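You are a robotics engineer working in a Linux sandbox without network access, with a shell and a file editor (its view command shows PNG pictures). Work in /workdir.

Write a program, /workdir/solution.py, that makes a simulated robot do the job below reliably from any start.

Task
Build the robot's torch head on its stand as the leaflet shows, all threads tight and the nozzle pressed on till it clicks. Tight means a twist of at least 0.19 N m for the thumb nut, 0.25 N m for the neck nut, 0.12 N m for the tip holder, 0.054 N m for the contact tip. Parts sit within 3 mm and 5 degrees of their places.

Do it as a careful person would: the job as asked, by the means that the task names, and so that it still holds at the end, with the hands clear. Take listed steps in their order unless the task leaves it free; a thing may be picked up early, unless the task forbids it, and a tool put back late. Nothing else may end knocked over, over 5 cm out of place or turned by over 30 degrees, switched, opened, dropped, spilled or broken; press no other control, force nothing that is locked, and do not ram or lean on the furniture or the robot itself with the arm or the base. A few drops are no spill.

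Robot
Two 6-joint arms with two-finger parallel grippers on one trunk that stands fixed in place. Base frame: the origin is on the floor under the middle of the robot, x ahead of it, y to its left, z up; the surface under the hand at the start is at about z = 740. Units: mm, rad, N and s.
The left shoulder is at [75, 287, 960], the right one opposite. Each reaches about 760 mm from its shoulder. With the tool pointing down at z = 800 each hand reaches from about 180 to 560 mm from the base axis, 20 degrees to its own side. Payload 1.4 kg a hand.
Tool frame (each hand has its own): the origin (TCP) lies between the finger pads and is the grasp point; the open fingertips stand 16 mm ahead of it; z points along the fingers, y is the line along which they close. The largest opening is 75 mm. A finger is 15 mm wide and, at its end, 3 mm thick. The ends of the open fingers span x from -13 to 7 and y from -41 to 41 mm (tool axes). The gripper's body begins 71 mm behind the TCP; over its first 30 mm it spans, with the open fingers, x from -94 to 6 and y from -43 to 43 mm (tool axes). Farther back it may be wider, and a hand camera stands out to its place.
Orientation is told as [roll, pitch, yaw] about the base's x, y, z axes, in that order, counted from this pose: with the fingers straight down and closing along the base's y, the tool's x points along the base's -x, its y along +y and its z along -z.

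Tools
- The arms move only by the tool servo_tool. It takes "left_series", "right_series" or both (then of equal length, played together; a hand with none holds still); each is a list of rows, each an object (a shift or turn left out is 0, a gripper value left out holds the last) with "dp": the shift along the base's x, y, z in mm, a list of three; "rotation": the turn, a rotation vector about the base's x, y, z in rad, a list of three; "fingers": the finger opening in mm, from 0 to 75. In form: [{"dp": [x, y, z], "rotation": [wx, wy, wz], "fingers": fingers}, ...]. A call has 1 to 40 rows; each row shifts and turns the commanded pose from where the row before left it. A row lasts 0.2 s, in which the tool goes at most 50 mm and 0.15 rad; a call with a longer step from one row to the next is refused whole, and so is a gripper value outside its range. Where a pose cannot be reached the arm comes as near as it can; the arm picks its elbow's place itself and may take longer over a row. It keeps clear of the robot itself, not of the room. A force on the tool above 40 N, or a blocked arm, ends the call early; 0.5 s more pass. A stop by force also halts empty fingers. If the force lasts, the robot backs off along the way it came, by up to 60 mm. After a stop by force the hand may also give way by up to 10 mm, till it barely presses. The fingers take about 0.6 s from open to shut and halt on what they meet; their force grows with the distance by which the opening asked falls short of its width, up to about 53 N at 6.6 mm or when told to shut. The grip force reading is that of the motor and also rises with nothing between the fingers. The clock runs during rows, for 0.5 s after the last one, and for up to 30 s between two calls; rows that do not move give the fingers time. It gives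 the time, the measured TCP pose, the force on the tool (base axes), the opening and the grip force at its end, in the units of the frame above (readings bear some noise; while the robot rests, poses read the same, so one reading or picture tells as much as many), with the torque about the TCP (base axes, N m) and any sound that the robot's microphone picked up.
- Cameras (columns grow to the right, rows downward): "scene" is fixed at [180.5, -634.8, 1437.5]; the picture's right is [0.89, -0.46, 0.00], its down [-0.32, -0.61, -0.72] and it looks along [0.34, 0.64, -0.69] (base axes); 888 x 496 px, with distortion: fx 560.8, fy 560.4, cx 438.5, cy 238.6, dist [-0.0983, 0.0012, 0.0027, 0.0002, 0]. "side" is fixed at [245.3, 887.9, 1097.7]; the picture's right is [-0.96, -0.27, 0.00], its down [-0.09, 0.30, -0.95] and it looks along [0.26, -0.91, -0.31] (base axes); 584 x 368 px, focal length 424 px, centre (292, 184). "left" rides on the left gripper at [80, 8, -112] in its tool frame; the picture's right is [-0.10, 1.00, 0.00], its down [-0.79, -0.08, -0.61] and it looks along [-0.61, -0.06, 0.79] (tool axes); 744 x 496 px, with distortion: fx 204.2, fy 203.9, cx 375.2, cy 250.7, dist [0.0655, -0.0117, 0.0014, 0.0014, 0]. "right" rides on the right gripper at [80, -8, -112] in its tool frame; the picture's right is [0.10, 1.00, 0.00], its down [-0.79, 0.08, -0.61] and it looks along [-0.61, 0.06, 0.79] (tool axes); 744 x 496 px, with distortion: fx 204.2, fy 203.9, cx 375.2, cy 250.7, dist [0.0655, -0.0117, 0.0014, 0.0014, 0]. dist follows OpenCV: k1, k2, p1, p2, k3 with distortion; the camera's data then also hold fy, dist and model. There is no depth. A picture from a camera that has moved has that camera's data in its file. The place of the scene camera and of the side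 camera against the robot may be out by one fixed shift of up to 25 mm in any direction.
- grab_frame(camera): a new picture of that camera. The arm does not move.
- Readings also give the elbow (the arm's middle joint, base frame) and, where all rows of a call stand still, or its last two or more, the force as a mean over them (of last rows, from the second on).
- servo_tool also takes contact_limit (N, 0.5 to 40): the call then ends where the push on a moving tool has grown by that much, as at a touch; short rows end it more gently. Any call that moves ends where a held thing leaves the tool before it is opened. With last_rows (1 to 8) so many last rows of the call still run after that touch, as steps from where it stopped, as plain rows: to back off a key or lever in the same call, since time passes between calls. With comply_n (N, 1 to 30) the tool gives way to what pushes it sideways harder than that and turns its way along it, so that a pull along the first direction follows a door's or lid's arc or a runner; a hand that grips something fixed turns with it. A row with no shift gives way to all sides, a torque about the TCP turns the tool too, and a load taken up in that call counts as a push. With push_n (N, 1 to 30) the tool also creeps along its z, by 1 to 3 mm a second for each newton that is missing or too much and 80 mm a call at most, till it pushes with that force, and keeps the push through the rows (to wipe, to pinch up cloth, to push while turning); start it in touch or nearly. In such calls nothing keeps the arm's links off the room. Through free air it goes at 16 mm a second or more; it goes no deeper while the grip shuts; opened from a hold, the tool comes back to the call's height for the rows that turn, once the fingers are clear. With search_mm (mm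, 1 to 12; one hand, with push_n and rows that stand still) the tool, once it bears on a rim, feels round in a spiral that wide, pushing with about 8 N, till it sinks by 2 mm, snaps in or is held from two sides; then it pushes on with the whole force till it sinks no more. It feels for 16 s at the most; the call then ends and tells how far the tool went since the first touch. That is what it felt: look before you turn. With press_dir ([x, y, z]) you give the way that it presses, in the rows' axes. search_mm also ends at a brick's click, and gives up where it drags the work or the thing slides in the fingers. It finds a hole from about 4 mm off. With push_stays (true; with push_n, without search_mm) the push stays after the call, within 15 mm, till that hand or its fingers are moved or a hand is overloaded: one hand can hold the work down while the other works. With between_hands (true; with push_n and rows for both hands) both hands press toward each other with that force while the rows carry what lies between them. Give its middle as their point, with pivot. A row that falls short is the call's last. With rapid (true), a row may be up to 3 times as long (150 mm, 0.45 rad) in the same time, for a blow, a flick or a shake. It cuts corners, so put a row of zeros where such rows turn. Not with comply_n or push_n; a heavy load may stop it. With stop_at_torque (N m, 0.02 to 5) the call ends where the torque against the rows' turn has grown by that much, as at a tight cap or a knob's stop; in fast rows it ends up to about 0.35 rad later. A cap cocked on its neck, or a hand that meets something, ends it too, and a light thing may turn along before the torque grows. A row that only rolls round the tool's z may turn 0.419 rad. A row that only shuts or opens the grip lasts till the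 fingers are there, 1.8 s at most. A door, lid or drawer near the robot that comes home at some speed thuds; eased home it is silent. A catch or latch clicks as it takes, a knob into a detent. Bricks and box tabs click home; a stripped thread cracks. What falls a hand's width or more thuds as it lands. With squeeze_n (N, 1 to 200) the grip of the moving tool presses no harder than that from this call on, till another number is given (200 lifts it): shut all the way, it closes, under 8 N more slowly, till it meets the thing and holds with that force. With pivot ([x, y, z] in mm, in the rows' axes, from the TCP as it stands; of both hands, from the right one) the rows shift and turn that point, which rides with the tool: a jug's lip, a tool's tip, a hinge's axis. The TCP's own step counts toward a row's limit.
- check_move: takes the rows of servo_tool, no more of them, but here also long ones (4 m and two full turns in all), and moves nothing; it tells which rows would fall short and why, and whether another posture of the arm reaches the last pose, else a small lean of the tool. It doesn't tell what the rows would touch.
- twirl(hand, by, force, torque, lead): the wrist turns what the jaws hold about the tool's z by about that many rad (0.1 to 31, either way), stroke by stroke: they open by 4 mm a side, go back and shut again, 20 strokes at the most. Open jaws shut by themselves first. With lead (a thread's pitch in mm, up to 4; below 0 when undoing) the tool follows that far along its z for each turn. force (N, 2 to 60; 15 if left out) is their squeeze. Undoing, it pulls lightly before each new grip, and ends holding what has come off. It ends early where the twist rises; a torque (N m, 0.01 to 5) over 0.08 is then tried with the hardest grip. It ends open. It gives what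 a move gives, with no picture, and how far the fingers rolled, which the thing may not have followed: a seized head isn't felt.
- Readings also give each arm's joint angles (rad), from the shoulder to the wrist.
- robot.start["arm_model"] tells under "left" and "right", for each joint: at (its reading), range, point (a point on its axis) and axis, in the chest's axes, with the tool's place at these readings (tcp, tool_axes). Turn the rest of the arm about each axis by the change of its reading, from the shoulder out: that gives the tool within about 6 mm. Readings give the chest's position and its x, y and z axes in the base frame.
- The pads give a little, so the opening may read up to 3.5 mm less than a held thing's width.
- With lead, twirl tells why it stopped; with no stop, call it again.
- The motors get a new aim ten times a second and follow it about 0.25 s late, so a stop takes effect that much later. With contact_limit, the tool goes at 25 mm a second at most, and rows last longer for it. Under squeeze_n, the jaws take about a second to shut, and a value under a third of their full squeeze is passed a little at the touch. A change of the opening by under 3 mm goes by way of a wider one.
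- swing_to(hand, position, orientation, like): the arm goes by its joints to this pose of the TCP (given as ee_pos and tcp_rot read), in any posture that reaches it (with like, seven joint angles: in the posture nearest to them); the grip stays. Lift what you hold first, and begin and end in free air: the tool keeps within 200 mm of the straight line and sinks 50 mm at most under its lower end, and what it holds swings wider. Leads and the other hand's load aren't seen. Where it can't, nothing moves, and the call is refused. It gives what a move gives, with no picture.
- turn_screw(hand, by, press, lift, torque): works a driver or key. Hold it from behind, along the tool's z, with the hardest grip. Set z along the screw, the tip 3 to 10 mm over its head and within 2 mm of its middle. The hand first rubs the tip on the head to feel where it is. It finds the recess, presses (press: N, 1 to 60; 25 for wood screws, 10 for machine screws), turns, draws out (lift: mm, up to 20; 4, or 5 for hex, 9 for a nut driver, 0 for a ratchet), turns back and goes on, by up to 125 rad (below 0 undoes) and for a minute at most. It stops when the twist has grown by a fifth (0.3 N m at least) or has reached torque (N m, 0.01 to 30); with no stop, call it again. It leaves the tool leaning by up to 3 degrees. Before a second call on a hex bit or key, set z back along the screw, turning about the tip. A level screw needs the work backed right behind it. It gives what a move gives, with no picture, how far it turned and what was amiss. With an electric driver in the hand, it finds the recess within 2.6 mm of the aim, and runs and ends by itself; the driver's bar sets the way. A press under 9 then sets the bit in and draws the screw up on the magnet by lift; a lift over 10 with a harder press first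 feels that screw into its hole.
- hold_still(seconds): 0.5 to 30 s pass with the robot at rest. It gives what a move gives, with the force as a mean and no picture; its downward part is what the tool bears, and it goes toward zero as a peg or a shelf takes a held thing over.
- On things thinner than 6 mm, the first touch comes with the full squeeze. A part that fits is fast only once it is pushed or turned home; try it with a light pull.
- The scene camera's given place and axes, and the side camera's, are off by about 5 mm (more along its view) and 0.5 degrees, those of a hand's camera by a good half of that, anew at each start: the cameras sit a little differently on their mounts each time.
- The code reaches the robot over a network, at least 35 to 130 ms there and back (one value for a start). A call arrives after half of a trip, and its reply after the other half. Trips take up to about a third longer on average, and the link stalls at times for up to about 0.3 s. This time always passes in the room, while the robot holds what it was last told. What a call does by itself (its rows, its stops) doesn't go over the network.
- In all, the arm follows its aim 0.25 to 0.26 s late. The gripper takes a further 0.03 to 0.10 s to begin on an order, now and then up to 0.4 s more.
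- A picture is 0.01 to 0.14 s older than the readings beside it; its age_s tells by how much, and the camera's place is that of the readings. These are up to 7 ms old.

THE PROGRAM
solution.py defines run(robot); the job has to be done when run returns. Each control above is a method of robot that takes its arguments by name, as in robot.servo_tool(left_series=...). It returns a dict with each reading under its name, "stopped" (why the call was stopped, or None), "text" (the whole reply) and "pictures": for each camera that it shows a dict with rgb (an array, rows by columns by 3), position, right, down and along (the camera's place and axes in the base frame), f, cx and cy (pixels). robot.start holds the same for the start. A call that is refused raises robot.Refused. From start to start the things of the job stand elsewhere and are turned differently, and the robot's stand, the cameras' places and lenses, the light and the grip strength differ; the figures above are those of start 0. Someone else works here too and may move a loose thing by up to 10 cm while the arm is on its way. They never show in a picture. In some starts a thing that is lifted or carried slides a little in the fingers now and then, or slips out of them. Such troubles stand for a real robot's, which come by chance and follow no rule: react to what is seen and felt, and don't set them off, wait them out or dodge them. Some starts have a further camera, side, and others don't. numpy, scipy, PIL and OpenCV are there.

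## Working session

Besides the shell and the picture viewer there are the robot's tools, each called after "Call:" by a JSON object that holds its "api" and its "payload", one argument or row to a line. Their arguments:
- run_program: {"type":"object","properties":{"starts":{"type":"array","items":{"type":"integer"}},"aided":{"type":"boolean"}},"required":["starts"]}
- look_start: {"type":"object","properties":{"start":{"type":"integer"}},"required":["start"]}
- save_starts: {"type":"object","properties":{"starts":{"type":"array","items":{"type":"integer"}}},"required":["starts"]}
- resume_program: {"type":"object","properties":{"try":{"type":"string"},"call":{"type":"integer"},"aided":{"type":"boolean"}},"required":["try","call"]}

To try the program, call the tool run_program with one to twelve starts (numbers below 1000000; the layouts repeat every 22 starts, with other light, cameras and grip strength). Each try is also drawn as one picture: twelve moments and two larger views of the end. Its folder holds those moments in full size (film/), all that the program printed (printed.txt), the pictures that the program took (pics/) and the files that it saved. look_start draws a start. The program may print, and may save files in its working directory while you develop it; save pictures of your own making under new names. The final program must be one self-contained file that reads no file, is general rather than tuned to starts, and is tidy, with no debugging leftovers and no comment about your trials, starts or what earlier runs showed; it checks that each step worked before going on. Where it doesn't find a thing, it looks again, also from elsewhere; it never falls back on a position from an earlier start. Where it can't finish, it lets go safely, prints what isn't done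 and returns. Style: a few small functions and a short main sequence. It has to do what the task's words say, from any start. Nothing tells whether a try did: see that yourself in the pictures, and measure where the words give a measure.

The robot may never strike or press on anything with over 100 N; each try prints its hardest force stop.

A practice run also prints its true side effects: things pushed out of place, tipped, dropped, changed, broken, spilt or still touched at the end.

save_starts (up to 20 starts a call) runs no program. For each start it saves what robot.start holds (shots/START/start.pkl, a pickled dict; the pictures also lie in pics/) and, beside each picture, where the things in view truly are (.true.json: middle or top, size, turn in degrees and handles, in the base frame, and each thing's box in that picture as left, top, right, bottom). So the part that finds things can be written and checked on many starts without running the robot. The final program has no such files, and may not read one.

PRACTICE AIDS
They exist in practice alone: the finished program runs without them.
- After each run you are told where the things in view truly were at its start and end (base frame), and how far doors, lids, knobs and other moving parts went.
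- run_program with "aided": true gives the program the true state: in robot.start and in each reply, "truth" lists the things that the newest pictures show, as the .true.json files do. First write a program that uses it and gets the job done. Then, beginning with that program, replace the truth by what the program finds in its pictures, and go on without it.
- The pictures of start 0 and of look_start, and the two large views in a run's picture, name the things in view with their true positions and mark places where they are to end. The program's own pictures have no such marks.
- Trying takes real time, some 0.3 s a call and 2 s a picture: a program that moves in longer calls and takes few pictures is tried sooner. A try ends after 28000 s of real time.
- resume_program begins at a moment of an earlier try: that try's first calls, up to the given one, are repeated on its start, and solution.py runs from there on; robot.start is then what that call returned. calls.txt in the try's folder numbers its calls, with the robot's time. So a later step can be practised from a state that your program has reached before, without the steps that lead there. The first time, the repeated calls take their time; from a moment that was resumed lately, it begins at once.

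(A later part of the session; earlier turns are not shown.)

```bash
cd /workdir && cat src/c_bench.py src/d_shape.py
```

```text
# ---------------------------------------------------------------- the bench as a measuring surface

BENCH_COLOUR = np.array([80.0, 96.0, 72.0])
CELL = 1.25
GRID = np.stack([*np.meshgrid(np.arange(170, 900, CELL), np.arange(-720, 820, CELL), indexing="ij")], -1)
GRID = np.concatenate([GRID, np.full_like(GRID[..., :1], TABLE)], -1).astype(np.float32)


def greenness(rgb):
    logs = np.log(rgb + 4)
    return logs[..., 1] - (logs[..., 0] + logs[..., 2]) / 2


def balance(view):
    """Scales the picture's colours so that the bench has its usual one, and marks the bench's pixels."""
    soft = blur(view.rgb, 1.0)
    green = (greenness(soft) > 0.12) & (soft[..., 1] > 25) & (soft[..., 1] > soft[..., 0])
    if green.sum() > 2000:
        view.rgb = view.rgb * (BENCH_COLOUR / np.median(soft[green], axis=0)).astype(np.float32)
    soft = blur(view.rgb, 0.6)
    view.bench = (greenness(soft) > 0.115) & (soft[..., 1] > 1.07 * soft[..., 0]) & (soft[..., 1] > 14)


def texture(view):
    """The bench's grain as seen from straight above: grid window, grain and its weight."""
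    height = view.pose[0][2] - TABLE
    reach = 2.8 * height + 30
    low = np.maximum((view.pose[0][:2] - reach - GRID[0, 0, :2]) / CELL, 0).astype(int)
    high = np.maximum((view.pose[0][:2] + reach - GRID[0, 0, :2]) / CELL, low + 16).astype(int)
    window = np.s_[low[0]:high[0], low[1]:high[1]]
    pixels, distance = view.project(GRID[window]), norm(GRID[window] - view.pose[0], axis=-1)
    clear = cv2.erode(view.bench.astype(np.float32), disc(3))
    seen = ((sample(clear, pixels) > 0.99) & (distance < reach)).astype(np.float32)
    light = sample(np.log(view.rgb.sum(-1) + 10), pixels) * seen
    fine, coarse = (blur(light, s) / (blur(seen, s) + 1e-4) for s in (0.8, 5))
    weight = seen * blur(seen, 3) ** 2 * np.minimum(1, 5e4 * height / distance ** 3 * 1.5)
    return window, (fine - coarse) * seen, weight.astype(np.float32)


def specks(view):
    """Features of the grain: where they seem to lie, their lines of sight, and their descriptors."""
    window, grain, weight = texture(view)
    image = np.clip(128 + 1100 * grain, 0, 255).astype(np.uint8)
    keys, codes = cv2.SIFT_create(1200, contrastThreshold=0.02).detectAndCompute(
        image, cv2.erode((weight > 0).astype(np.uint8), disc(3)))
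    points = np.tile(GRID[window][0, 0].astype(float), (len(keys), 1))
    points[:, :2] += CELL * (np.reshape([key.pt[::-1] for key in keys], (-1, 2)) - 0.25)
    return points, view.sight(points), codes


def common_specks(a, b):
    """The lines of sight, in each of two pictures, to the features that both show."""
    pairs = np.zeros((0, 2), int)
    if min(len(a[0]), len(b[0])) > 20:
        near = (norm(a[0][:, None, :2] - b[0][None, :, :2], axis=-1) < 110).astype(np.uint8)
        best = [m[0] for m in cv2.BFMatcher().knnMatch(a[2], b[2], 2, mask=near)
                if len(m) == 2 and m[0].distance < 0.78 * m[1].distance]
        if len(best) >= 14:
            pairs = np.array([(m.queryIdx, m.trainIdx) for m in best])
            good = cv2.findHomography(a[0][pairs[:, 0], :2], b[0][pairs[:, 1], :2], cv2.RANSAC, 1.5)[1].ravel() > 0
            pairs = pairs[good & (good.sum() >= 14)]
    pairs = pairs[::len(pairs) // 80 + 1]
    return a[1][pairs[:, 0]], b[1][pairs[:, 1]]


def disagreement(poses, sights):
    """How far, in pixels, two cameras disagree about points on the bench."""
    rays = [sight @ axes.T for (_, axes), sight in zip(poses, sights)]
    points = sum(at + ray * (TABLE - at[2]) / ray[:, 2:] for (at, _), ray in zip(poses, rays)) / 2
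    seen = [(points - at) @ axes for at, axes in poses]
    return 204 * np.hstack([(q / q[:, 2:] - sight)[:, :2] for q, sight in zip(seen, sights)])


def calibrate(arms, views):
    """Finds the true pose of each view and the errors of each arm from the grain that the views share."""
    features = [specks(view) for view in views]
    ties = [(i, j, common_specks(features[i], features[j])) for i in range(len(views)) for j in range(i)]
    ties = [tie for tie in ties if len(tie[2][0])]
    count, size = 6 * len(views), len(ERROR_SPREAD)
    play = np.array([0.5, 0.5, 0.4, 0.0015, 0.0015, 0.002])
    for tolerance in (40, 20, 8, 3, 1.5, 0.8, 0.6, 0.6):
        normal, pull = np.zeros((count + 2 * size,) * 2), np.zeros(count + 2 * size)

        def add(index, miss, slope):
            normal[np.ix_(index, index)] += slope.T @ slope
            pull[index] -= slope.T @ miss

        for i, j, sights in ties:
            miss, slope = derivative(lambda x: disagreement(
                [moved(views[i].pose, x[:6]), moved(views[j].pose, x[6:])], sights), np.zeros(12), 1e-6)
            weight = 2 / np.hypot(1, norm(miss, axis=1, keepdims=True) / tolerance)
            add(np.r_[6 * i:6 * i + 6, 6 * j:6 * j + 6], (miss * weight).ravel(),
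                (slope * weight[..., None]).reshape(-1, 12))
        for k, arm in enumerate(arms):
            index = count + k * size + np.arange(size)
            add(index, (arm.errors - USUAL_ERRORS) / ERROR_SPREAD, np.diag(1 / ERROR_SPREAD))
            for i, view in enumerate(views):
                if view.arm is arm:
                    miss, slope = derivative(lambda e: gap(view.pose, arm.camera_pose(
                        arm.chain.true_pose(view.q, e), e)) / play, arm.errors, 1e-6)
                    add(np.r_[6 * i:6 * i + 6, index], miss, np.hstack([-np.diag(1 / play), slope]))
        step = np.linalg.solve(normal, pull)
        for view, change in zip(views, step[:count].reshape(-1, 6)):
            view.pose = moved(view.pose, change)
        for arm, change in zip(arms, step[count:].reshape(2, -1)):
            arm.errors = arm.errors + change
    tied = {i for tie in ties for i in tie[:2]}
    return [view for i, view in enumerate(views) if i in tied]


class Bench:
    """A map of the bench's grain, by which a picture tells exactly where its camera was."""

    def __init__(self, views):
        self.total, self.weight = (np.zeros(GRID.shape[:2], np.float32) for _ in range(2))
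        for view in views:
            self.add(view)

    def add(self, view):
        window, grain, weight = texture(view)
        self.total[window] += grain * weight
        self.weight[window] += weight

    def place(self, view):
        """Corrects the view's pose; tells how well the grain then agrees (0 to 1)."""
        window, grain, weight = texture(view)
        known = self.total[window] / (self.weight[window] + 0.02)
        weight = weight * self.weight[window] / (self.weight[window] + 0.1)
        cells = np.argwhere(weight > 0.03)
        if len(cells) < 1500:
            return 0.0
        cells = cells[::len(cells) // 40000 + 1]
        guess, origin = view.pose, GRID[window][0, 0, :2]
        sights, weight = view.sight(GRID[window][tuple(cells.T)]), weight[tuple(cells.T)]
        stiffness = np.diag(1 / np.array([1.5, 1.5, 0.8, 0.004, 0.004, 0.004]) ** 2)
        for sigma in (2.5, 2.5, 1.2, 1.2, 0.5, 0.5, 0.5):
            seen, model = blur(grain, sigma)[tuple(cells.T)], blur(known, sigma)
            rays = sights @ view.pose[1].T
            rays *= (TABLE - view.pose[0][2]) / rays[:, 2:]
            value, gx, gy = sample(np.dstack([model, *np.gradient(model, CELL)]),
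                                   ((view.pose[0][:2] + rays[:, :2] - origin) / CELL)[:, ::-1]).T
            along = np.c_[gx, gy, -(gx * rays[:, 0] + gy * rays[:, 1]) / rays[:, 2]]
            slope, miss = np.hstack([along, np.cross(rays, along)]), seen - value
            noise = 1.5 * np.median(np.abs(miss)) + 1e-6
            trust = weight / (1 + (miss / (3 * noise)) ** 2) / (12 * noise ** 2)
            view.pose = moved(view.pose, np.linalg.solve(
                (slope.T * trust) @ slope + stiffness, slope.T @ (trust * miss) - stiffness @ gap(guess, view.pose)))
        agreement = (trust * seen) @ value / np.sqrt((trust @ seen ** 2) * (trust @ value ** 2) + 1e-12)
        if agreement < 0.3:
            view.pose = guess
        return agreement


# ---------------------------------------------------------------- shapes, and fitting them to pictures

class Solid:
    """An upright solid: a profile of (radius, height) swept round a rectangle of half sizes core."""

    def __init__(self, profile, core=(0, 0), at=(0, 0), bore=0.0):
        self.radii, self.heights = np.array(profile, float).T
        self.core, self.at, self.bore = np.array(core, float), np.array(at, float), bore
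        self.extent = norm(self.core + np.abs(self.at)) + self.radii.max(), self.heights[-1]
        rims = [*profile, (bore, self.heights[-1])] if bore else profile
        self.rims = np.vstack([self.rim(*rim) for rim in rims])

    def rim(self, radius, height):
        """Points and tangents round the solid."""
        angles = (np.arange(80) + 0.5) * np.pi / 40
        ring = np.c_[np.cos(angles), np.sin(angles)]
        loop = radius * ring + self.core * np.sign(ring) + self.at
        loop = np.vstack([loop, loop[:1]])
        length = np.r_[0, np.cumsum(norm(np.diff(loop, axis=0), axis=1))]
        along = np.arange(0.3, length[-1] - 0.3, max(1.2, length[-1] / 150))
        here, ahead = (np.c_[np.interp(s, length, loop[:, 0]), np.interp(s, length, loop[:, 1]), 0 * s + height]
                       for s in (along, along + 0.1))
        return np.hstack([here, (ahead - here) * 10])

    def edges(self, eye):
        """The rims and the sides' outlines from an eye."""
        z = np.arange(self.heights[0] + 0.9, self.heights[-1] - 0.5, 1.2)
        radius = np.interp(z, self.heights, self.radii)
        slope = np.clip((np.interp(z + 0.01, self.heights, self.radii) - radius) / 0.01, -1, 1)
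        found = [self.rims]
        for corner in np.unique(self.core * [[1, 1], [1, -1], [-1, 1], [-1, -1]] + 0.0, axis=0) + self.at:
            away = eye[:2] - corner
            cosine = (radius + slope * (eye[2] - z)) / norm(away)
            for side in (1, -1):
                angle = np.arctan2(away[1], away[0]) + side * np.arccos(np.clip(cosine, -1, 1))
                ring = np.c_[np.cos(angle), np.sin(angle)]
                edge = np.c_[corner + radius[:, None] * ring, z, slope[:, None] * ring, 0 * z + 1]
                found.append(edge[np.abs(cosine) < 1])
        return np.vstack(found)

    def distance(self, points):
        """Roughly how far points lie outside the solid (below zero within it)."""
        radius = norm(np.maximum(np.abs(points[..., :2] - self.at) - self.core, 0), axis=-1)
        z = points[..., 2]
        side = radius - np.interp(z, self.heights, self.radii)
        end = np.maximum(self.heights[0] - z, z - self.heights[-1])
        return np.where((side > 0) & (end > 0), np.hypot(side, end), np.maximum(side, end))


class Wedge:
    """The convex solid round some upright rectangles, each given as (z, x from, x to, y from, y to)."""

    def __init__(self, *levels):
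        self.planes = np.unique(ConvexHull([(x, y, z) for z, *sides in levels for x in sides[:2] for y in sides[2:]]
                                           ).equations.round(6), axis=0)

    def distance(self, points):
        return (points @ self.planes[:, :3].T + self.planes[:, 3]).max(-1)


def hand_shape(opening):
    fingers = [Wedge((17, -6, 7, side * opening / 2, side * (opening / 2 + 4)),
                     (-72, -72, 7, side * opening / 2, side * (opening / 2 + 38))) for side in (1, -1)]
    return [*fingers, Wedge((-68, -95, 7, -46, 46), (-105, -95, 7, -46, 46)), tube(30, -260, -100, at=(-44, 0))]


def distance_to(shape, pose, points):
    local = (points - pose[0]) @ pose[1]
    return np.min([solid.distance(local) for solid in shape], axis=0)


def standing(x, y, z, yaw=0.0):
    return np.array([x, y, z], float), turn([0, 0, yaw])


def heading(pose):
    return np.arctan2(pose[1][1, 0] - pose[1][0, 1], pose[1][0, 0] + pose[1][1, 1])


def visible_edges(things, view, others=(), within=None):
    """Points on the things' edges that the view shows, and the normals of these edges in the picture.

    A thing is a pair (shape, pose); others only hide, and within is a ball (middle, radius) to keep to.
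    """
    edges = np.vstack([solid.edges((view.pose[0] - at) @ axes).reshape(-1, 2, 3) @ axes.T + [at, 0 * at]
                       for shape, (at, axes) in things for solid in shape])
    if within is not None:
        edges = edges[norm(edges[:, 0] - within[0], axis=1) < within[1]]
    pixels = view.project(edges[:, 0])
    along = view.project(edges[:, 0] + 0.1 * edges[:, 1]) - pixels
    seen = np.all((pixels > 4) & (pixels < np.subtract(view.rgb.shape[1::-1], 5)), axis=1) & (norm(along, axis=1) > 1e-3)
    points, along = edges[seen, 0], along[seen]
    for thing in [*things, *others, *view.hands]:
        rays = view.pose[0] - points
        steps = np.minimum(np.r_[0, np.geomspace(0.8, 200, 36)] / norm(rays, axis=1, keepdims=True), 0.8)
        seen = distance_to(*thing, points[:, None] + steps[..., None] * rays[:, None]).min(1) > -0.3
        points, along = points[seen], along[seen]
    return points, along[:, ::-1] * [1, -1] / norm(along, axis=1, keepdims=True)


def contrast(view, pixels, normals):
    """How sharply the colour changes at these pixels along these normals."""
    if view.slopes is None:
        tone = blur(np.sqrt(view.rgb + 2), 0.7)
        tone = 2.5 * tone - 1.5 * tone.mean(-1, keepdims=True)
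        gy, gx = np.gradient(tone, axis=(0, 1))
        view.slopes = np.dstack([(gx * gx).sum(-1), 2 * (gx * gy).sum(-1), (gy * gy).sum(-1)])
    xx, xy, yy = np.moveaxis(sample(view.slopes, pixels), -1, 0)
    nx, ny = normals[..., 0], normals[..., 1]
    return np.sqrt(np.maximum(xx * nx * nx + xy * nx * ny + yy * ny * ny, 0))


def displaced(pose, step, about):
    """The pose after a step that turns about another point."""
    axes = turn(step[3:])
    return about + step[:3] + axes @ (pose[0] - about), axes @ pose[1]


def edge_scores(things, views, steps, **seeing):
    """For each small step of the things, the share of their edges that the views bear out."""
    total, count = np.zeros(len(steps)), 0
    for view in views:
        points, normals = visible_edges(things, view, **seeing)
        points, normals = points[::len(points) // 250 + 1], normals[::len(points) // 250 + 1]
        tried = points + steps[:, None, :3] + np.cross(steps[:, None, 3:], points - things[0][1][0])
        strength = contrast(view, view.project(tried), normals)
        total, count = total + (strength / (strength + 0.8)).sum(1), count + len(points)
    return total / max(count, 1)


def fit(things, views, spread, **seeing):
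    """The step, about the first thing's origin, after which the things' edges match the views best, and its score.

    The columns of spread are the steps (shift and turn) by which the things are likely to be off.
    """
    ways, origin = spread.shape[1], things[0][1][0]
    tries = np.random.default_rng(0).normal(size=(min(5 ** (ways + 1), 1500), ways))
    scores = edge_scores(things, views, tries @ spread.T, **seeing)
    x = tries[np.argmax(scores - 0.004 * (tries ** 2).sum(1))]
    offsets = np.arange(-3.5, 3.6, 0.25)
    for width in (1.2, 0.8, 0.6):
        now = [(shape, displaced(pose, spread @ x, origin)) for shape, pose in things]
        rows, strengths = [], []
        for view in views:
            points, normals = visible_edges(now, view, **seeing)
            pixels, slope = derivative(lambda d: view.project(
                points + spread[:3] @ d + np.cross(spread[3:] @ d, points - now[0][1][0])), np.zeros(ways))
            rows.append(np.einsum("ni,nij->nj", normals, slope))
            strengths.append(contrast(view, pixels[:, None] + offsets[:, None] * normals[:, None], normals[:, None]))
        rows, strengths, step = np.vstack(rows), np.vstack(strengths) ** 2, np.zeros(ways)
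        for _ in range(12):
            weights = strengths * np.exp(-0.5 * ((offsets - (rows @ step)[:, None]) / width) ** 2)
            total = weights.sum(1) + 1e-9
            trust = total / (total + 2.5 * width) / 1.5
            pull = rows.T @ (trust * (weights @ offsets) / total) - x
            step = np.linalg.solve((rows.T * trust) @ rows + np.eye(ways), pull)
        x = x + step
    now = [(shape, displaced(pose, spread @ x, origin)) for shape, pose in things]
    return spread @ x, edge_scores(now, views, np.zeros((1, 6)), **seeing)[0]


def fitted(shape, pose, views, spread, **seeing):
    step, score = fit([(shape, pose)], views, spread, **seeing)
    return moved(pose, step), score


def leeway(*sizes):
    """A spread for fit: so far along x, y, z and about them."""
    return np.diag(np.r_[sizes, [0] * (6 - len(sizes))])[:, np.flatnonzero(sizes)]
```

```bash
cd /workdir && cat src/e_parts.py src/f_plan.py src/g_cell.py
```

```text
# ---------------------------------------------------------------- the parts

def tube(radius, low, high, **more):
    return Solid([(radius, low), (radius, high)], **more)


def hole(radius, height, **more):
    return tube(radius, height - 0.01, height, **more)


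@dataclass(eq=False)
class Part:
    """A thing on the bench. Heights on the stand are those of its foot over the bench."""
    name: str
    shape: list
    low: float = 0          # the fingertips' height over its foot
    width: float = 0        # between the fingers
    entry: float = 0        # where it first meets what is built
    seat: float = 0         # where it ends
    thread: float = 0       # how far over the seat its thread takes
    lead: float = 0         # the thread's pitch
    stud: float = 0         # its place along the stand
    period: float = 0       # the turn after which it looks the same; 0 if it is round
    pose: tuple = None

    @property
    def height(self):
        return max(solid.heights[-1] for solid in self.shape)

    @property
    def thing(self):
        return self.shape, self.pose


def kit():
    """The stand, the rack, and the parts in the leaflet's order."""
    studs = [(50, 0), (-50, 0)]
    thumb_nut = [tube(7.5, 0, 8), tube(11.8, 8, 17.5, bore=4.25)]
    return [
        Part("stand", [tube(3, 0, 9.7, core=(87, 42)), tube(23.8, 9.7, 27.7, core=(42, 0)),
                       *(tube(3.6, 27.7, 61.5, at=stud) for stud in studs)], period=np.pi),
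        Part("rack", [tube(0.5, 0, 41.5, core=(83.7, 19.5))], period=np.pi),
        Part("insulating plate", [tube(24, 0, 10, core=(42, 0)), hole(7.7, 10), *(hole(4.2, 10, at=s) for s in studs)],
             low=2, width=48, entry=61.5, seat=27.7, period=np.pi),
        Part("torch body", [tube(24, 0, 7.7, core=(42, 0)), tube(20, 7.7, 39.7), tube(14, 39.7, 51.7),
                            hole(0.4, 51.7, core=(6.7, 6.7)), *(hole(4.2, 7.7, at=s) for s in studs)],
             low=18, width=40, entry=61.5, seat=37.7, period=np.pi),
        *(Part("thumb nut", thumb_nut, low=6, width=23.6, entry=61.5, seat=45.2, thread=7.6, lead=1.25, stud=x)
          for x, _ in studs),
        Part("rubber boot", [tube(25.3, 0, 29.7, bore=20.7)], low=12, width=50.6, entry=77.4, seat=45.4),
        Part("torch neck", [tube(0.4, 0, 18, core=(6.3, 6.3)), tube(12, 18, 21.5), tube(8.75, 21.5, 63),
                            tube(6.5, 63, 77), tube(4.75, 77, 88, bore=3)],
             low=36, width=17.5, entry=89.4, seat=71.4, period=np.pi / 2),
        Part("neck nut", [tube(18.7, 0, 18.4, bore=9.2)], low=4, width=37.4, entry=120, seat=78, thread=8, lead=1.5),
        Part("wire liner", [tube(2, 0, 38), tube(4.15, 38, 48)], low=40, width=8.3, entry=159.4, seat=121.4),
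        Part("insulator sleeve", [tube(14.4, 0, 2.7), tube(11.6, 2.7, 13.7, bore=7.2)],
             low=4.5, width=23.2, entry=148.4, seat=134.4),
        Part("tip holder", [tube(8.2, 0, 23.8), tube(5, 23.8, 35.6, bore=3)],
             low=8, width=16.4, entry=169.4, seat=148.4, thread=8, lead=1.0),
        Part("gas diffuser", [tube(9.9, 0, 11.3, bore=5.7)], low=2, width=19.8, entry=184, seat=172.2),
        Part("contact tip", [tube(2.7, 0, 7), Solid([(4.75, 7), (4.75, 24), (2.5, 31)])],
             low=11, width=9.5, entry=184, seat=177, thread=5, lead=1.0),
        Part("gas nozzle", [Solid([(14.2, 0), (14.2, 47), (9.6, 73.8)], bore=7.7)],
             low=28, width=28.4, entry=183.5, seat=137.1),
    ]


# ---------------------------------------------------------------- room to move

PLATFORM = [tube(1, 0, 115, core=(160, 460))], standing(0, 0, TABLE)


def finger_balls():
    """Points on a finger, from its pad outward: rows of x, y, z and radius."""
    balls = []
    for z in [16, 12, 8, 4, 0, -5, -10, -16, -22, -30, -38, -46, -54, -62, -70]:
        far = np.interp(z, [-56, -40, 16], [-94, -55, -5])
        balls += [(x, y, z, 0) for x in np.linspace(far, 6, int((6 - far) / (6 - z / 8)) + 2)
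                  for y in (0, 3 + 0.35 * (16 - z))]
    return np.array(balls)


FINGER = finger_balls()
PALM = np.array([(x, y, -86, 17) for x in np.linspace(-80, -8, 4) for y in (-30, 0, 30)]
                + [(-44, 0, z, 33) for z in (-120, -150, -180)]
                + [(x, 0, -118, 9) for x in range(-10, 70, 12)] + [(84, y, -118, 20) for y in (-8, 8)])


def placed(balls, pose):
    return np.c_[balls[:, :3] @ pose[1].T + pose[0], balls[:, 3]]


def hand_balls(pose, opening):
    finger = FINGER + [0, opening / 2, 0, 0]
    return placed(np.vstack([finger, finger * [1, -1, 1, 1], PALM]), pose)


def coarse_balls(pose, opening):
    fingers = [(x, side * (opening / 2 + r / 3), z, r) for side in (1, -1)
               for x, z, r in ((0, 8, 11), (-6, -10, 17), (-14, -35, 25), (-45, -50, 27))]
    return placed(np.vstack([fingers, PALM + [0, 0, 0, 5]]), pose)


def link_balls(arm, q):
    places = arm.chain.forward(q)[1]
    along = places[:3] + np.array([0.25, 0.5, 0.75, 1])[:, None, None] * np.diff(places, axis=0)
    return np.c_[along.reshape(-1, 3), np.full(12, 48)]


def shape_balls(shape, pose):
    points = np.vstack([solid.rims[::4, :3] for solid in shape])
    return placed(np.c_[points, 0 * points[:, 0]], pose)


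def room(balls, things):
    """The least gap between these balls and the things, up to 25 mm."""
    least = 25.0
    for shape, pose in things:
        size, top = np.max([solid.extent for solid in shape], axis=0)
        away = balls[:, :3] - pose[0]
        near = balls[np.maximum(np.hypot(away[:, 0], away[:, 1]) - size, away[:, 2] - top) - balls[:, 3] < least]
        if len(near):
            least = min(least, (distance_to(shape, pose, near[:, :3]) - near[:, 3]).min())
    return least


def headroom(balls):
    return (balls[:, 2] - balls[:, 3]).min() - TABLE


def before_leaflet(balls):
    """The least gap to the space kept for the leaflet, which leans back at the far side of the bench."""
    x, y, z, radius = balls.T
    return (np.maximum(680 + 0.5 * (z - TABLE) - x, np.abs(y) - 330) - radius).min()


def apart(a, b):
    """The least gap between two sets of balls."""
    return (norm(a[:, None, :3] - b[None, :, :3], axis=-1) - a[:, None, 3] - b[None, :, 3]).min()


def grip_pose(point, yaw, pitch):
    """The tool's pose with the fingertips on both sides of an upright line, and their lowest corner level with point."""
    axes = tool_axes(yaw, pitch)
    return point + UP * (5 * np.cos(pitch) + 8 * np.sin(pitch)) - axes @ [-1, 0, 11], axes


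def turned(pose, angle, about):
    return displaced(pose, np.r_[0, 0, 0, UP * angle], about)


def lifted(pose, by):
    return shifted(pose, UP * by)


def tool_yaw(pose):
    return np.arctan2(-pose[1][0, 1], pose[1][1, 1])


def arc(pose, about, angle, drop=0.0):
    """Poses along a turn about an upright line."""
    n = int(abs(angle) / 0.13) + 1
    return [lifted(turned(pose, angle * (i + 1) / n, about), -drop * (i + 1) / n) for i in range(n)]


# ---------------------------------------------------------------- the work cell

class Cell:
    """Both arms, the bench and the places of all things on it."""

    def __init__(self, robot):
        self.arms = [Arm(robot, side) for side in ("left", "right")]
        self.stand, self.rack, *self.parts = self.all = kit()
        self.bench = None

    def other(self, arm):
        return self.arms[self.arms[0] is arm]

    def things(self, *but):
        return [part.thing for part in self.all if part.pose is not None and part not in but]

    def near(self, point, radius, *but):
        return [thing for thing in self.things(*but) if distance_to(*thing, point[None])[0] < radius]

    def seat(self, part):
        """Where the part belongs: on the studs, or on the torch body."""
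        base = self.stand if self.parts.index(part) < 4 else self.parts[1]
        x, y, _ = attach(base.pose, standing(part.stud, 0, 0))[0]
        return standing(x, y, TABLE + part.seat, heading(base.pose))

    def see(self, arm):
        """A picture from the hand, placed on the bench's grain; the arm learns from it where it is."""
        view = arm.look()
        view.agreement = self.bench.place(view)
        arm.trust(view)
        view.hands = [(hand_shape(a.opening), a.pose) for a in self.arms]
        return view

    def spare(self, arm, pose, opening, q=None):
        """The least gap between the hand at this pose, with its load, and anything else."""
        balls = np.vstack([hand_balls(pose, opening), *(shape_balls(*thing) for thing in arm.load(pose))])
        bulk = coarse_balls(pose, opening)
        if q is not None:
            balls, bulk = (np.vstack([some, link_balls(arm, q)]) for some in (balls, bulk))
        other = self.other(arm)
        theirs = np.vstack([coarse_balls(other.pose, other.opening), link_balls(other, other.q)])
        return min(room(balls, self.things() + [PLATFORM]), headroom(balls), before_leaflet(balls), apart(bulk, theirs))

    def route(self, arm, goal, opening):
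        """The lowest clear path to the goal, or None: up, across by the joints (or past a raised, drawn-in pose), down."""
        ends = [(pose, self.spare(arm, pose, opening)) for pose in (arm.pose, goal)]
        joints = [arm.q, arm.reach(goal, 0)]
        if joints[1] is None:
            return None
        bearing, pitch = (joints[0][0] + joints[1][0]) / 2, np.arccos(-goal[1][2, 2])

        def clear(pose):
            need = min(14, *(spare - 1.5 + 0.15 * norm(pose[0] - end[0]) for end, spare in ends))
            q = arm.reach(pose, 0)
            return q is not None and self.spare(arm, pose, opening, q) > need

        def raised(pose, z):
            tops = [lifted(pose, by) for by in np.arange(z - pose[0][2], 0, -10)]
            return next((top for top in tops if arm.reach(top, 0.7) is not None), pose)

        for rise, radius in itertools.product((0, 15, 35, 60, 90, 130, 180, 230), (0, 430, 350, 520)):
            z = max(end[0][2] for end, _ in ends) + rise
            up, down = (raised(end, z - 0.5 * rise * bool(radius)) for end, _ in ends)
            via = np.r_[arm.chain.base[:2] + radius * np.array([np.cos(bearing), np.sin(bearing)]), z], tool_axes(bearing, pitch)
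            corners = [arm.reach(pose, 0) for pose in ([up, via, down] if radius else [up, down])]
            if any(q is None for q in corners):
                continue
            path = line(arm.pose, up, 12, 0.1)
            for a, b in zip(corners, corners[1:]):
                count = int(np.abs((b - a) * [30, 25, 20, 11, 10, 9]).max()) + 1
                path += [arm.pose_at(q) for q in np.linspace(a, b, count + 1)[1:]]
            path += line(down, goal, 12, 0.1)
            if all(clear(pose) for first in (3, 1, 2, 0) for pose in path[first::4]):
                return path

    def travel(self, arm, goal, fingers=None):
        """Takes the hand to the goal by a way that is clear."""
        path = self.route(arm, goal, max(arm.opening, fingers or 0))
        if path is None:
            raise Trouble(f"no clear way for the {arm.side} hand to {goal[0].round()}")
        stopped = arm.follow(path, fingers=fingers)
        if stopped:
            raise Trouble(f"the {arm.side} arm was stopped: {stopped}")

    def park(self, arm):
        goal = np.array([230.0, 530 * arm.sign, 990]), tool_axes(0.9 * arm.sign, 0.1)
        if norm(arm.pose[0] - goal[0]) > 30:
            self.travel(arm, goal)

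    def watch(self, worker, tools, point):
        """Sets the free hand's camera where it sees the point from the side of the worker's, clear of these tool poses."""
        arm = self.other(worker)
        mount = arm.camera_pose(standing(0, 0, 0), arm.errors)
        busy = np.vstack([np.vstack([coarse_balls(tool, worker.opening + 10), link_balls(worker, worker.reach(tool))])
                          for tool in tools])
        hiding = [(hand_shape(worker.opening), tools[0]), *self.near(point, 150)]
        options = []
        for bearing, distance, height in itertools.product(np.arange(-2.2, 2.3, 0.15), (130, 160, 190, 230, 280), (20, 50, 90)):
            eye = point - [distance * np.cos(bearing), distance * np.sin(bearing), -height]
            across = abs(np.sin(bearing - tool_yaw(tools[0])))
            if across < 0.55 or (eye[1] - point[1]) * arm.sign < -40:
                continue
            ray = point + np.linspace(25, 120, 20)[:, None] * (eye - point) / norm(eye - point)
            free = np.clip(min(distance_to(*thing, ray).min() for thing in hiding) / 8, 0, 1)
            for pitch, aside in itertools.product((0.15, 0.4, 0.65, 0.85), (-0.9, -0.6, 0, 0.6, 0.9)):
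                axes = tool_axes(bearing + aside, pitch)
                x, y, depth = (point - eye) @ axes @ mount[1]
                if free and abs(x) < 1.2 * depth and -0.85 * depth < y < (-0.25 if abs(x) < 0.75 * depth else 0.2) * depth:
                    options.append((free * across / depth * (1 - height / 400), (eye - axes @ mount[0], axes)))
        arm.grip(10)
        for _, pose in sorted(options, key=lambda option: -option[0]):
            if (apart(coarse_balls(pose, 10), busy) > 20 and (q := arm.reach(pose)) is not None
                    and apart(link_balls(arm, q), busy) > 25 and self.spare(arm, pose, 10, q) > 20
                    and (path := self.route(arm, pose, 10))):
                arm.follow(path)
                return arm
        raise Trouble(f"no place for the {arm.side} camera")

    def register(self, view, point, things, others=()):
        """Shifts a view across its line of sight till these things, round the point, stand where they are known to be."""
        sight = (point - view.pose[0]) / norm(point - view.pose[0])
        across = np.cross(sight, UP) / norm(np.cross(sight, UP))
        spread = 0.7 * np.vstack([np.c_[across, np.cross(sight, across)], np.zeros((3, 2))])
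        step, score = fit(things, [view], spread, others=others, within=(point, 45))
        view.pose = shifted(view.pose, -step[:3])
        view.arm.trust(view)
        view.registered = step[:3], score

    def gauge(self, arm, point, watcher, slack=1.0):
        """Measures how the held part lies in the fingers and against what stands at the point; tells the fit's score."""
        views = [self.see(hand) for hand in (arm, watcher)]
        things = self.near(point, 45)
        for view in views:
            self.register(view, point, things, arm.load(arm.pose))
        tool = arm.pose
        (shape, pose), (x, y, z) = arm.load(tool)[0], tool[1].T
        turns = [0.012 * y, 0.004 * np.cross(y, UP), 0.004 * UP][:3 if arm.holds.period else 2]
        spread = np.array([[*x, 0, 0, 0], [*z, 0, 0, 0], [*(0.3 * y), 0, 0, 0],
                           *([*np.cross(axis, pose[0] - tool[0] - 10 * z), *axis] for axis in turns)]).T
        pose, score = fitted(shape, pose, views, spread * slack, others=things)
        before, arm.held = arm.held, attach(inverse(tool), pose)
        note("gauge", views, [(shape, pose), *things], (point, 45), score, gap(before, arm.held))
        return score
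```

```bash
cd /workdir && cat src/h_handle.py src/dev.py lab.py exp.py mk.sh mkstate.py show.py exp_survey.py
```

```text
# ---------------------------------------------------------------- taking and setting down

def grasp_pose(part, yaw, pitch):
    return grip_pose(part.pose[0] + UP * part.low, yaw, pitch)


def effort(cell, arm, tool, part, opening, rise):
    """How awkward it is to work on the part with the tool at this pose and so far above it."""
    joints = []
    for pose in (lifted(tool, rise), tool):
        joints.append(arm.reach(pose))
        if joints[-1] is None:
            return np.inf
    balls = np.vstack([hand_balls(lifted(tool, 3), opening), link_balls(arm, joints[1])])
    spare = min(room(balls, cell.things(part) + [PLATFORM]), headroom(placed(PALM, tool)))
    if spare < 2:
        return np.inf
    return 10 / spare + (0.35 / min(q[2] for q in joints)) ** 2 + 0.4 * joints[1][5] ** 2


def placing(cell, arm, part, held, goal, rise):
    """The effort and the pose of the easiest way to set the part at the goal, turned as its shape allows."""
    tool = attach(goal, inverse(held))
    tools = [turned(tool, angle, goal[0]) for angle in np.arange(0, 6.2, part.period or 0.3)]
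    return min(((effort(cell, arm, tool, part, part.width + 10, rise), tool) for tool in tools
                if abs(wrapped(tool_yaw(tool) - arm.bearing(goal[0]))) < (1.9 if part.period else 1.1)),
               key=lambda option: option[0], default=(np.inf, None))


def lift_for(part):
    """How far the hand rises before it travels with the part, or after it has let it go."""
    sunk = 0 if part.pose[0][2] < TABLE + 2 else TABLE + 42 - part.pose[0][2]
    return max(sunk, part.height - part.low) + 12


def plan(cell, part, goal, rise):
    """The effort, arm, yaw and pitch of the easiest grasp that brings the part to the goal."""
    best = np.inf, None, 0, 0
    for arm, pitch in itertools.product(cell.arms, (0.55, 0.45, 0.65, 0.35, 0.75, 0.25, 0.85, 0.95)):
        yaws = (heading(part.pose) + np.array([0, np.pi]) if part.name == "insulating plate"
                else arm.bearing(part.pose[0]) + np.arange(-1.5, 1.6, 0.25))
        takes = sorted((effort(cell, arm, grasp_pose(part, yaw, pitch), part, part.width + 20, lift_for(part))
                        + 6 * (pitch - 0.55) ** 2, yaw) for yaw in yaws)
        for cost, yaw in takes[:None if part.period else 1]:
            if cost < best[0]:
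                held = attach(inverse(grasp_pose(part, yaw, pitch)), part.pose)
                cost += placing(cell, arm, part, held, goal, rise)[0]
                best = min(best, (cost, arm, yaw, pitch), key=lambda option: option[0])
    return best


def spot(cell, arm, part, slack, lift=0.0):
    """Looks at a standing part and corrects its pose."""
    view = cell.see(arm)
    spread = leeway(slack, slack, lift, 0, 0, slack * 0.008 * bool(part.period))
    before = part.pose
    part.pose, score = fitted(*part.thing, [view], spread, others=cell.near(part.pose[0], 150, part))
    note("spot", [view], [part.thing], None, score, gap(before, part.pose))
    if score < 0.35:
        raise Trouble(f"the {part.name} is not where it was")


def take(cell, arm, part, yaw, pitch):
    """Grips the part and lifts it."""
    rise, twist = lift_for(part), yaw - heading(part.pose)
    cell.park(cell.other(arm))
    cell.travel(arm, lifted(grasp_pose(part, yaw, pitch), rise), fingers=min(part.width + 22, FULL_OPEN))
    for slack in (4, 1):
        spot(cell, arm, part, slack)
        arm.settle(grasp_pose(part, heading(part.pose) + twist, pitch))
    say("at grasp", gap(grasp_pose(part, heading(part.pose) + twist, pitch), arm.pose)[:3])
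    arm.grip(0, squeeze=12)
    arm.grip(0)
    say("opening", arm.opening, arm.read("grasp_force"))
    if abs(arm.opening - part.width + 1) > 3:
        raise Trouble(f"the fingers missed the {part.name}")
    spot(cell, arm, part, 1)
    arm.holds, arm.held, part.pose = part, attach(inverse(arm.pose), part.pose), None
    arm.go(lifted(arm.pose, rise), mm=6)


def let_go(arm):
    part, part.pose = arm.holds, attach(arm.pose, arm.held)
    arm.grip(part.width + 10)
    arm.holds = arm.held = None


def lower(cell, arm, watcher, goal, point, slack):
    """Lowers the held part along the goal's axis till it rests there; on a rim, it feels for the way in."""
    trim, blocked, steps = np.zeros(6), 0, 0
    for _ in range(90):
        before = attach(arm.pose, arm.held)
        height = before[0][2] - goal[0][2]
        angle, radius = 2.4 * (blocked // 3), min(1.6, 0.5 * (blocked // 3))
        target = shifted(goal, [radius * np.cos(angle), radius * np.sin(angle), height])
        miss = gap(before, target)
        trim = np.clip(0.7 * trim + 0.5 * miss * (steps > 0), -TRIM, TRIM)
        step = 3 if abs(before[0][2] - point[2]) < 5 and not blocked else 5
        arm.follow([attach(moved(lifted(target, -step), trim), inverse(arm.held))], wait=1)
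        steps += 1
        sunk = before[0][2] - attach(arm.pose, arm.held)[0][2]
        blocked = blocked + 1 if sunk < 0.8 else 0 if sunk > 2 else blocked
        state(arm, goal, f"lower {blocked}")
        if blocked % 3 == 2 and sunk < 0.8:
            cell.gauge(arm, point, watcher, 0.6)
            state(arm, goal, "gauged")
            if attach(arm.pose, arm.held)[0][2] - goal[0][2] < slack:
                return
        if blocked > 18:
            break
    raise Trouble(f"the {arm.holds.name} does not go on")


TRIM = np.array([3.5, 3.5, 0, 0.02, 0.02, 0.02])


def hover_for(cell, part):
    """How far over its seat the part is clear of what is built."""
    seat = cell.seat(part)[0]
    tops = [other.pose[0][2] + other.height for other in cell.all
            if other is not part and other.pose is not None and norm(other.pose[0][:2] - seat[:2]) < 5]
    return max([*tops, TABLE + part.entry]) + 10 - seat[2]


def put(cell, arm, part):
    """Sets the held part on the torch, as far as it goes without turning."""
    seat, rise = cell.seat(part), hover_for(cell, part)
    tool = placing(cell, arm, part, arm.held, seat, rise)[1]
    if tool is None:
        raise Trouble(f"no way to bring the {part.name} to its place")
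    seat, entry = attach(tool, arm.held), part.entry - part.seat
    point = seat[0] + UP * entry
    cell.travel(arm, lifted(tool, rise))
    watcher = cell.watch(arm, [lifted(tool, entry + 3), lifted(tool, rise), tool], point)
    say("watcher", watcher.pose[0], tool_yaw(watcher.pose), "worker", tool_yaw(tool))
    for height, slack in ((rise, 2), (entry + 7, 0.7)):
        if cell.gauge(arm, point, watcher, slack) < 0.35:
            raise Trouble(f"the {part.name} is not in the fingers as it was")
        state(arm, seat, "gauged")
        arm.go(attach(lifted(seat, min(height, entry + 7) - 2 * (slack < 1)), inverse(arm.held)), mm=5)
    lower(cell, arm, watcher, lifted(seat, part.thread), point, 2.5)
    return watcher


# ---------------------------------------------------------------- threads

def sweep(cell, arm, part, tool):
    """The widest run of turns about the part that the tool can make, as its clockwise and its other end."""
    angles, things, free = np.arange(-2.2, 2.25, 0.1), cell.near(part.pose[0], 250, part), []
    for angle in angles:
        pose = turned(tool, angle, part.pose[0])
        q = arm.reach(pose)
        free.append(q is not None and room(np.vstack([hand_balls(lifted(pose, 2), part.width + 9), link_balls(arm, q)]), things) > 2)
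    runs, count = ndimage.label(free)
    return max((angles[runs == i + 1][[0, -1]] for i in range(count)), key=np.ptp, default=np.zeros(2))


def screw(cell, arm, part):
    """Turns the part down, stroke by stroke, till the fingers slip on it at a squeeze that makes it tight."""
    seat, rise = cell.seat(part)[0], part.height - part.low + 10
    options = []
    for hand, pitch in itertools.product(cell.arms, (0.35, 0.5, 0.65, 0.8)):
        last, first = hand.bearing(seat) + sweep(cell, hand, part, grasp_pose(part, hand.bearing(seat), pitch))
        if hand.reach(lifted(grasp_pose(part, (first + last) / 2, pitch), rise)) is not None:
            options.append((first - last + 0.3 * (hand is arm) - 0.5 * abs(pitch - 0.55), hand, pitch, first, last))
    _, hand, pitch, first, last = max(options, key=lambda option: option[0])
    say("screw", hand.side, pitch, first, last - first)
    tool = grasp_pose(part, (first + last) / 2, pitch)
    cell.park(cell.other(hand))
    cell.travel(hand, lifted(tool, rise), fingers=part.width + 16)
    spot(cell, hand, part, 0, 2.5)
    hand.settle(grasp_pose(part, (first + last) / 2, pitch))
    hand.grip(part.width + 10)
    hand.follow(arc(tool, seat, (first - last) / 2))
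    strokes(cell, hand, part, first, pitch, last - first)
    hand.follow(arc(grasp_pose(part, first, pitch), seat, (last - first) / 2))
    hand.go(lifted(hand.pose, rise), mm=8)
    return hand


def strokes(cell, hand, part, yaw, pitch, angle):
    seat, heights = cell.seat(part)[0], []
    for stroke in range(60):
        hand.settle(grasp_pose(part, yaw, pitch), within=1.5, tries=2)
        view, things = cell.see(hand), cell.near(part.pose[0], 45, part)
        cell.register(view, part.pose[0], things, [part.thing])
        pose, score = fitted(*part.thing, [view], leeway(0, 0, 2.5 if stroke == 0 else 0.6), others=things)
        heights.append(pose[0][2] - seat[2])
        part.pose = standing(*seat[:2], pose[0][2])
        note("screw", [view], [part.thing, *things], (pose[0], 45), score, [heights[-1], *gap(grasp_pose(part, yaw, pitch), hand.pose)[:3], 0, 0])
        advance = -angle * part.lead / 2 / np.pi
        if len(heights) > 3 and heights[-4] - heights[-1] < 0.4:
            break
        tool = grasp_pose(part, yaw, pitch)
        hand.grip(0, squeeze=32)
        hand.follow(arc(lifted(tool, -0.5), seat, angle, advance), wait=0)
        say("stroke", hand.opening, hand.read("grasp_force"), hand.read("ft_torque")[2], hand.read("wrist_force"), extra(hand.reply) or "")
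        hand.grip(part.width + 11)
        hand.follow(arc(turned(tool, angle, seat), seat, -angle), wait=2)


def start_thread(cell, arm):
    """Gives the held part its first turn, lets it go and turns back."""
    tool, part = arm.pose, arm.holds
    part.pose = attach(tool, arm.held)
    axis, angle = part.pose[0], min(0, sweep(cell, arm, part, tool)[0])
    arm.grip(0, squeeze=32)
    arm.follow(arc(lifted(tool, -2), axis, angle), wait=1)
    let_go(arm)
    arm.follow(arc(turned(tool, angle, axis), axis, -angle))


def fit_part(cell, part):
    cost, arm, yaw, pitch = plan(cell, part, cell.seat(part), hover_for(cell, part))
    if arm is None:
        raise Trouble(f"no grasp for the {part.name}")
    say("plan", part.name, arm.side, cost, yaw, pitch)
    take(cell, arm, part, yaw, pitch)
    watcher = put(cell, arm, part)
    if part.thread:
        cell.park(watcher)
        start_thread(cell, arm)
    else:
        let_go(arm)
    seat = cell.seat(part)
    part.pose = standing(*seat[0][:2], part.pose[0][2], heading(part.pose))
    arm.go(lifted(arm.pose, part.height - part.low + 10), mm=8)
    if part.thread:
        arm = screw(cell, arm, part)
    spot(cell, arm, part, 0.5, 1.0)
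    say("rests", gap(seat, part.pose))
    if not part.period:
        part.pose = standing(*seat[0][:2], part.pose[0][2])


# ---- development harness (not part of the final program)
import pickle, time, sys, os, traceback, copyreg
cv2.setNumThreads(1)
np.set_printoptions(precision=2, suppress=True, linewidth=200)
class Recorder:
    def __init__(s, robot, calls=0):
        s._r = robot; s.start = robot.start; s.Refused = robot.Refused; s.n = calls; s.log = [('start', {}, robot.start)]
    def __getattr__(s, name):
        if name.startswith('_'): raise AttributeError(name)
        def call(**k):
            r = getattr(s._r, name)(**k); s.n += 1
            if r.get('stopped') or extra(r): say('!!',r.get('stopped'),extra(r))
            return r
        return call
    def __reduce__(s): return (type(None), ())
    def save(s): pickle.dump(s.log, open('log.pkl', 'wb'))
import __main__
class _U(pickle.Unpickler):
    def find_class(s, m, n): return _G[n] if m in ('__main__', '<run_path>', 'sol') and n in _G else super().find_class(m, n)
_G = globals()
def load(f): return _U(open(f, 'rb')).load()
def dump(o, f):
    import types
    for m in ('<run_path>',):
        mod = sys.modules.setdefault(m, types.ModuleType(m)); mod.__dict__.update({k: v for k, v in _G.items() if isinstance(v, type)})
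    pickle.dump(o, open(f, 'wb'))
class Fake:
    def __init__(s, log): s.start = log[0][2]
    def grab_frame(s, camera): return s.cur
import json
SHOTS=[]; T0=time.time(); LOG=[]; LOUD=False
def say(*a):
    t=' '.join(str(round(float(x),2) if isinstance(x,(float,np.floating)) else x) for x in a)
    LOG.append(f'{RB.n:5d} {time.time()-T0:5.0f} {t}')
    with open('log.txt','a') as f: f.write(LOG[-1]+'\n')
    if LOUD: print(t,flush=True)
def note(tag,views,things,within=None,score=0,step=np.zeros(6)):
    import copy
    step=np.array(step,float)
    say(f'#{len(SHOTS)}',tag,score,step[:3].round(2),np.degrees(step[3:]).round(1),[(round(float(getattr(v,'agreement',0)),2),)+((v.registered[0].round(1).tolist(),round(float(v.registered[1]),2)) if hasattr(v,'registered') else ()) for v in views])
    for v in views:
        u=copy.copy(v); u.jpg=cv2.imencode('.jpg',(255*(v.rgb/255).clip(0,1)**0.5).astype(np.uint8),[cv2.IMWRITE_JPEG_QUALITY,95,cv2.IMWRITE_JPEG_SAMPLING_FACTOR,cv2.IMWRITE_JPEG_SAMPLING_FACTOR_444])[1]
        u.rgb=u.slopes=u.bench=None; u.side=v.arm.side; u.arm=None; SHOTS.append((tag,u,things,within))
def begin(robot,f):
    global L,R,RB,C
    st=load(f); C=st['cell']; RB=Recorder(robot,st['calls'])
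    for old,new in zip(C.all,kit()): new.pose=old.pose; old.__dict__.update(new.__dict__)
    for a in C.arms:
        a.robot=RB; was=a.read_pose; a.note(robot.start); d=gap(was,a.read_pose)
        if norm(d[:3])>3: print('replay differs',a.side,d); a.command=moved(a.command,d)
    L,R=C.arms; return C
def keep(tag):
    dump(dict(cell=C,calls=RB.n),f'st_{tag}.pkl'); dump(SHOTS,'shots.pkl'); say('state',tag,'calls',RB.n)
def extra(reply):
    return [l for l in reply['text'].split('\n') if not l.startswith(('left','right','chest','clock','taken'))]
def state(arm,goal,tag=''):
    p=attach(arm.pose,arm.held); e=gap(goal,p); c=gap(arm.read_pose,arm.command)
    say(tag,'e',e[:3].round(1),np.degrees(e[3:]).round(1),'cmd',c[:3].round(1),'F',arm.read('wrist_force'),arm.reply['stopped'] or '',extra(arm.reply) or '')
STATE,FIRST,LAST='/tmp/st_s2.pkl',0,13
def run(robot):
    C=begin(robot,STATE)
    try:
        for i in range(FIRST,LAST):
            fit_part(C,C.parts[i]); keep(i+1)
    except Exception: print(traceback.format_exc()[-700:]); keep('x')
    print('\n'.join(l for l in LOG if any(k in l for k in('plan','rests','state','!!'))))
#!/bin/bash
cd /workdir; cat src/[a-y]_*.py src/dev.py lab.py ${1:-exp.py} > solution.py; python3 -m py_compile solution.py
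exec(open('off.py').read())
for s in map(int,sys.argv[1:]):
    arms,V,B=load(f'/tmp/cal{s}.pkl'); C=Cell.__new__(Cell); C.arms=arms; C.bench=B; C.stand,C.rack,*C.parts=C.all=kit()
    for t in truth(s):
        if t['name'] not in SHAPES: continue
        part=[p for p in C.parts if p.name==t['name'] and p.pose is None][0]
        p=standing(*t['centre'][:2],t['foot_top_z'][0],np.radians(t['yaw'])); O=[([tube(0.5,0,42,core=(30,30))],standing(*p[0][:2],740))] if t['foot_top_z'][0]>741 else ()
        part.pose=fitted(part.shape,p,good_views(V,p[0],4),leeway(5,5,0,0,0,0.02*(t['size'][0]>100)),others=O)[0]
    n=C.parts[5].pose[0]
    for k,d in((C.stand,[-80,155]),(C.rack,[0,-60])):
        p=standing(*(n[:2]+d),740,-np.pi/2); k.pose=fitted(k.shape,p,good_views(V,p[0],6),leeway(2,2,0,0,0,0.01))[0]
    C.parts[5].pose=(n,C.rack.pose[1])
    for a in arms: a.command=a.read_pose
    dump(dict(cell=C,calls=44),f'/tmp/st_s{s}.pkl')
exec(open('off.py').read())
S=load(glob.glob(f'runs/{sys.argv[1]}*/shots.pkl')[0]); ims=[]
sel=[i for a in sys.argv[2:] for i in (range(int(a.split('-')[0]),int(a.split('-')[1])+1) if '-' in a else [int(a)])] or range(len(S))
n=len(sel); size=470 if n<=12 else 380 if n<=20 else 270
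for i in list(sel)[:49]:
    tag,v,things,within=S[i]; unpack(v)
    im=overlay(v,things,size,pad=10,draw=not os.environ.get('RAW'),within=within) if things and not os.environ.get('FULL') else cv2.resize(255*(v.rgb[::-1,::-1]/255).clip(0,1)**0.6,(size*4//3,size*8//9))
    im=np.ascontiguousarray(im.clip(0,255)).astype(np.uint8); cv2.putText(im,f'{i} {v.side[0]} {tag}',(5,18),0,0.55,(255,255,0),2); ims.append(im)
tile(ims)
SURVEY = [(300, 480, 990, 0.5, -0.1), (470, 540, 950, 1.0, 0.25), (600, 480, 930, -0.2, 0.7), (510, 330, 930, 0.7, 0.1),
          (430, 380, 920, -0.8, 0.7), (340, 250, 990, -0.2, -0.05), (330, 90, 930, -1.3, 0.15), (470, 110, 940, 0.3, 0.15),
          (570, 60, 930, -0.7, 0.65), (540, 230, 930, -1.0, 0.25)]
def run(robot):
    robot=Recorder(robot)
    arms=[Arm(robot,s) for s in('left','right')]
    park=lambda a:(np.array([260.,480*a.sign,980]),tool_axes(0.5*a.sign,0))
    for a in arms: a.go(park(a))
    for a in arms:
        for x,y,z,yaw,pitch in SURVEY:
            try:
                p=(np.array([x,y*a.sign,z],float),tool_axes(yaw*a.sign,pitch))
                st=a.go(p); a.look(); e=gap(p,a.pose)
                if st or norm(e[:3])>6: print(a.side,x,y,st,e[:3],np.degrees(e[3:]))
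            except Trouble as e: print(e)
        a.go(park(a))
    robot.save()
```

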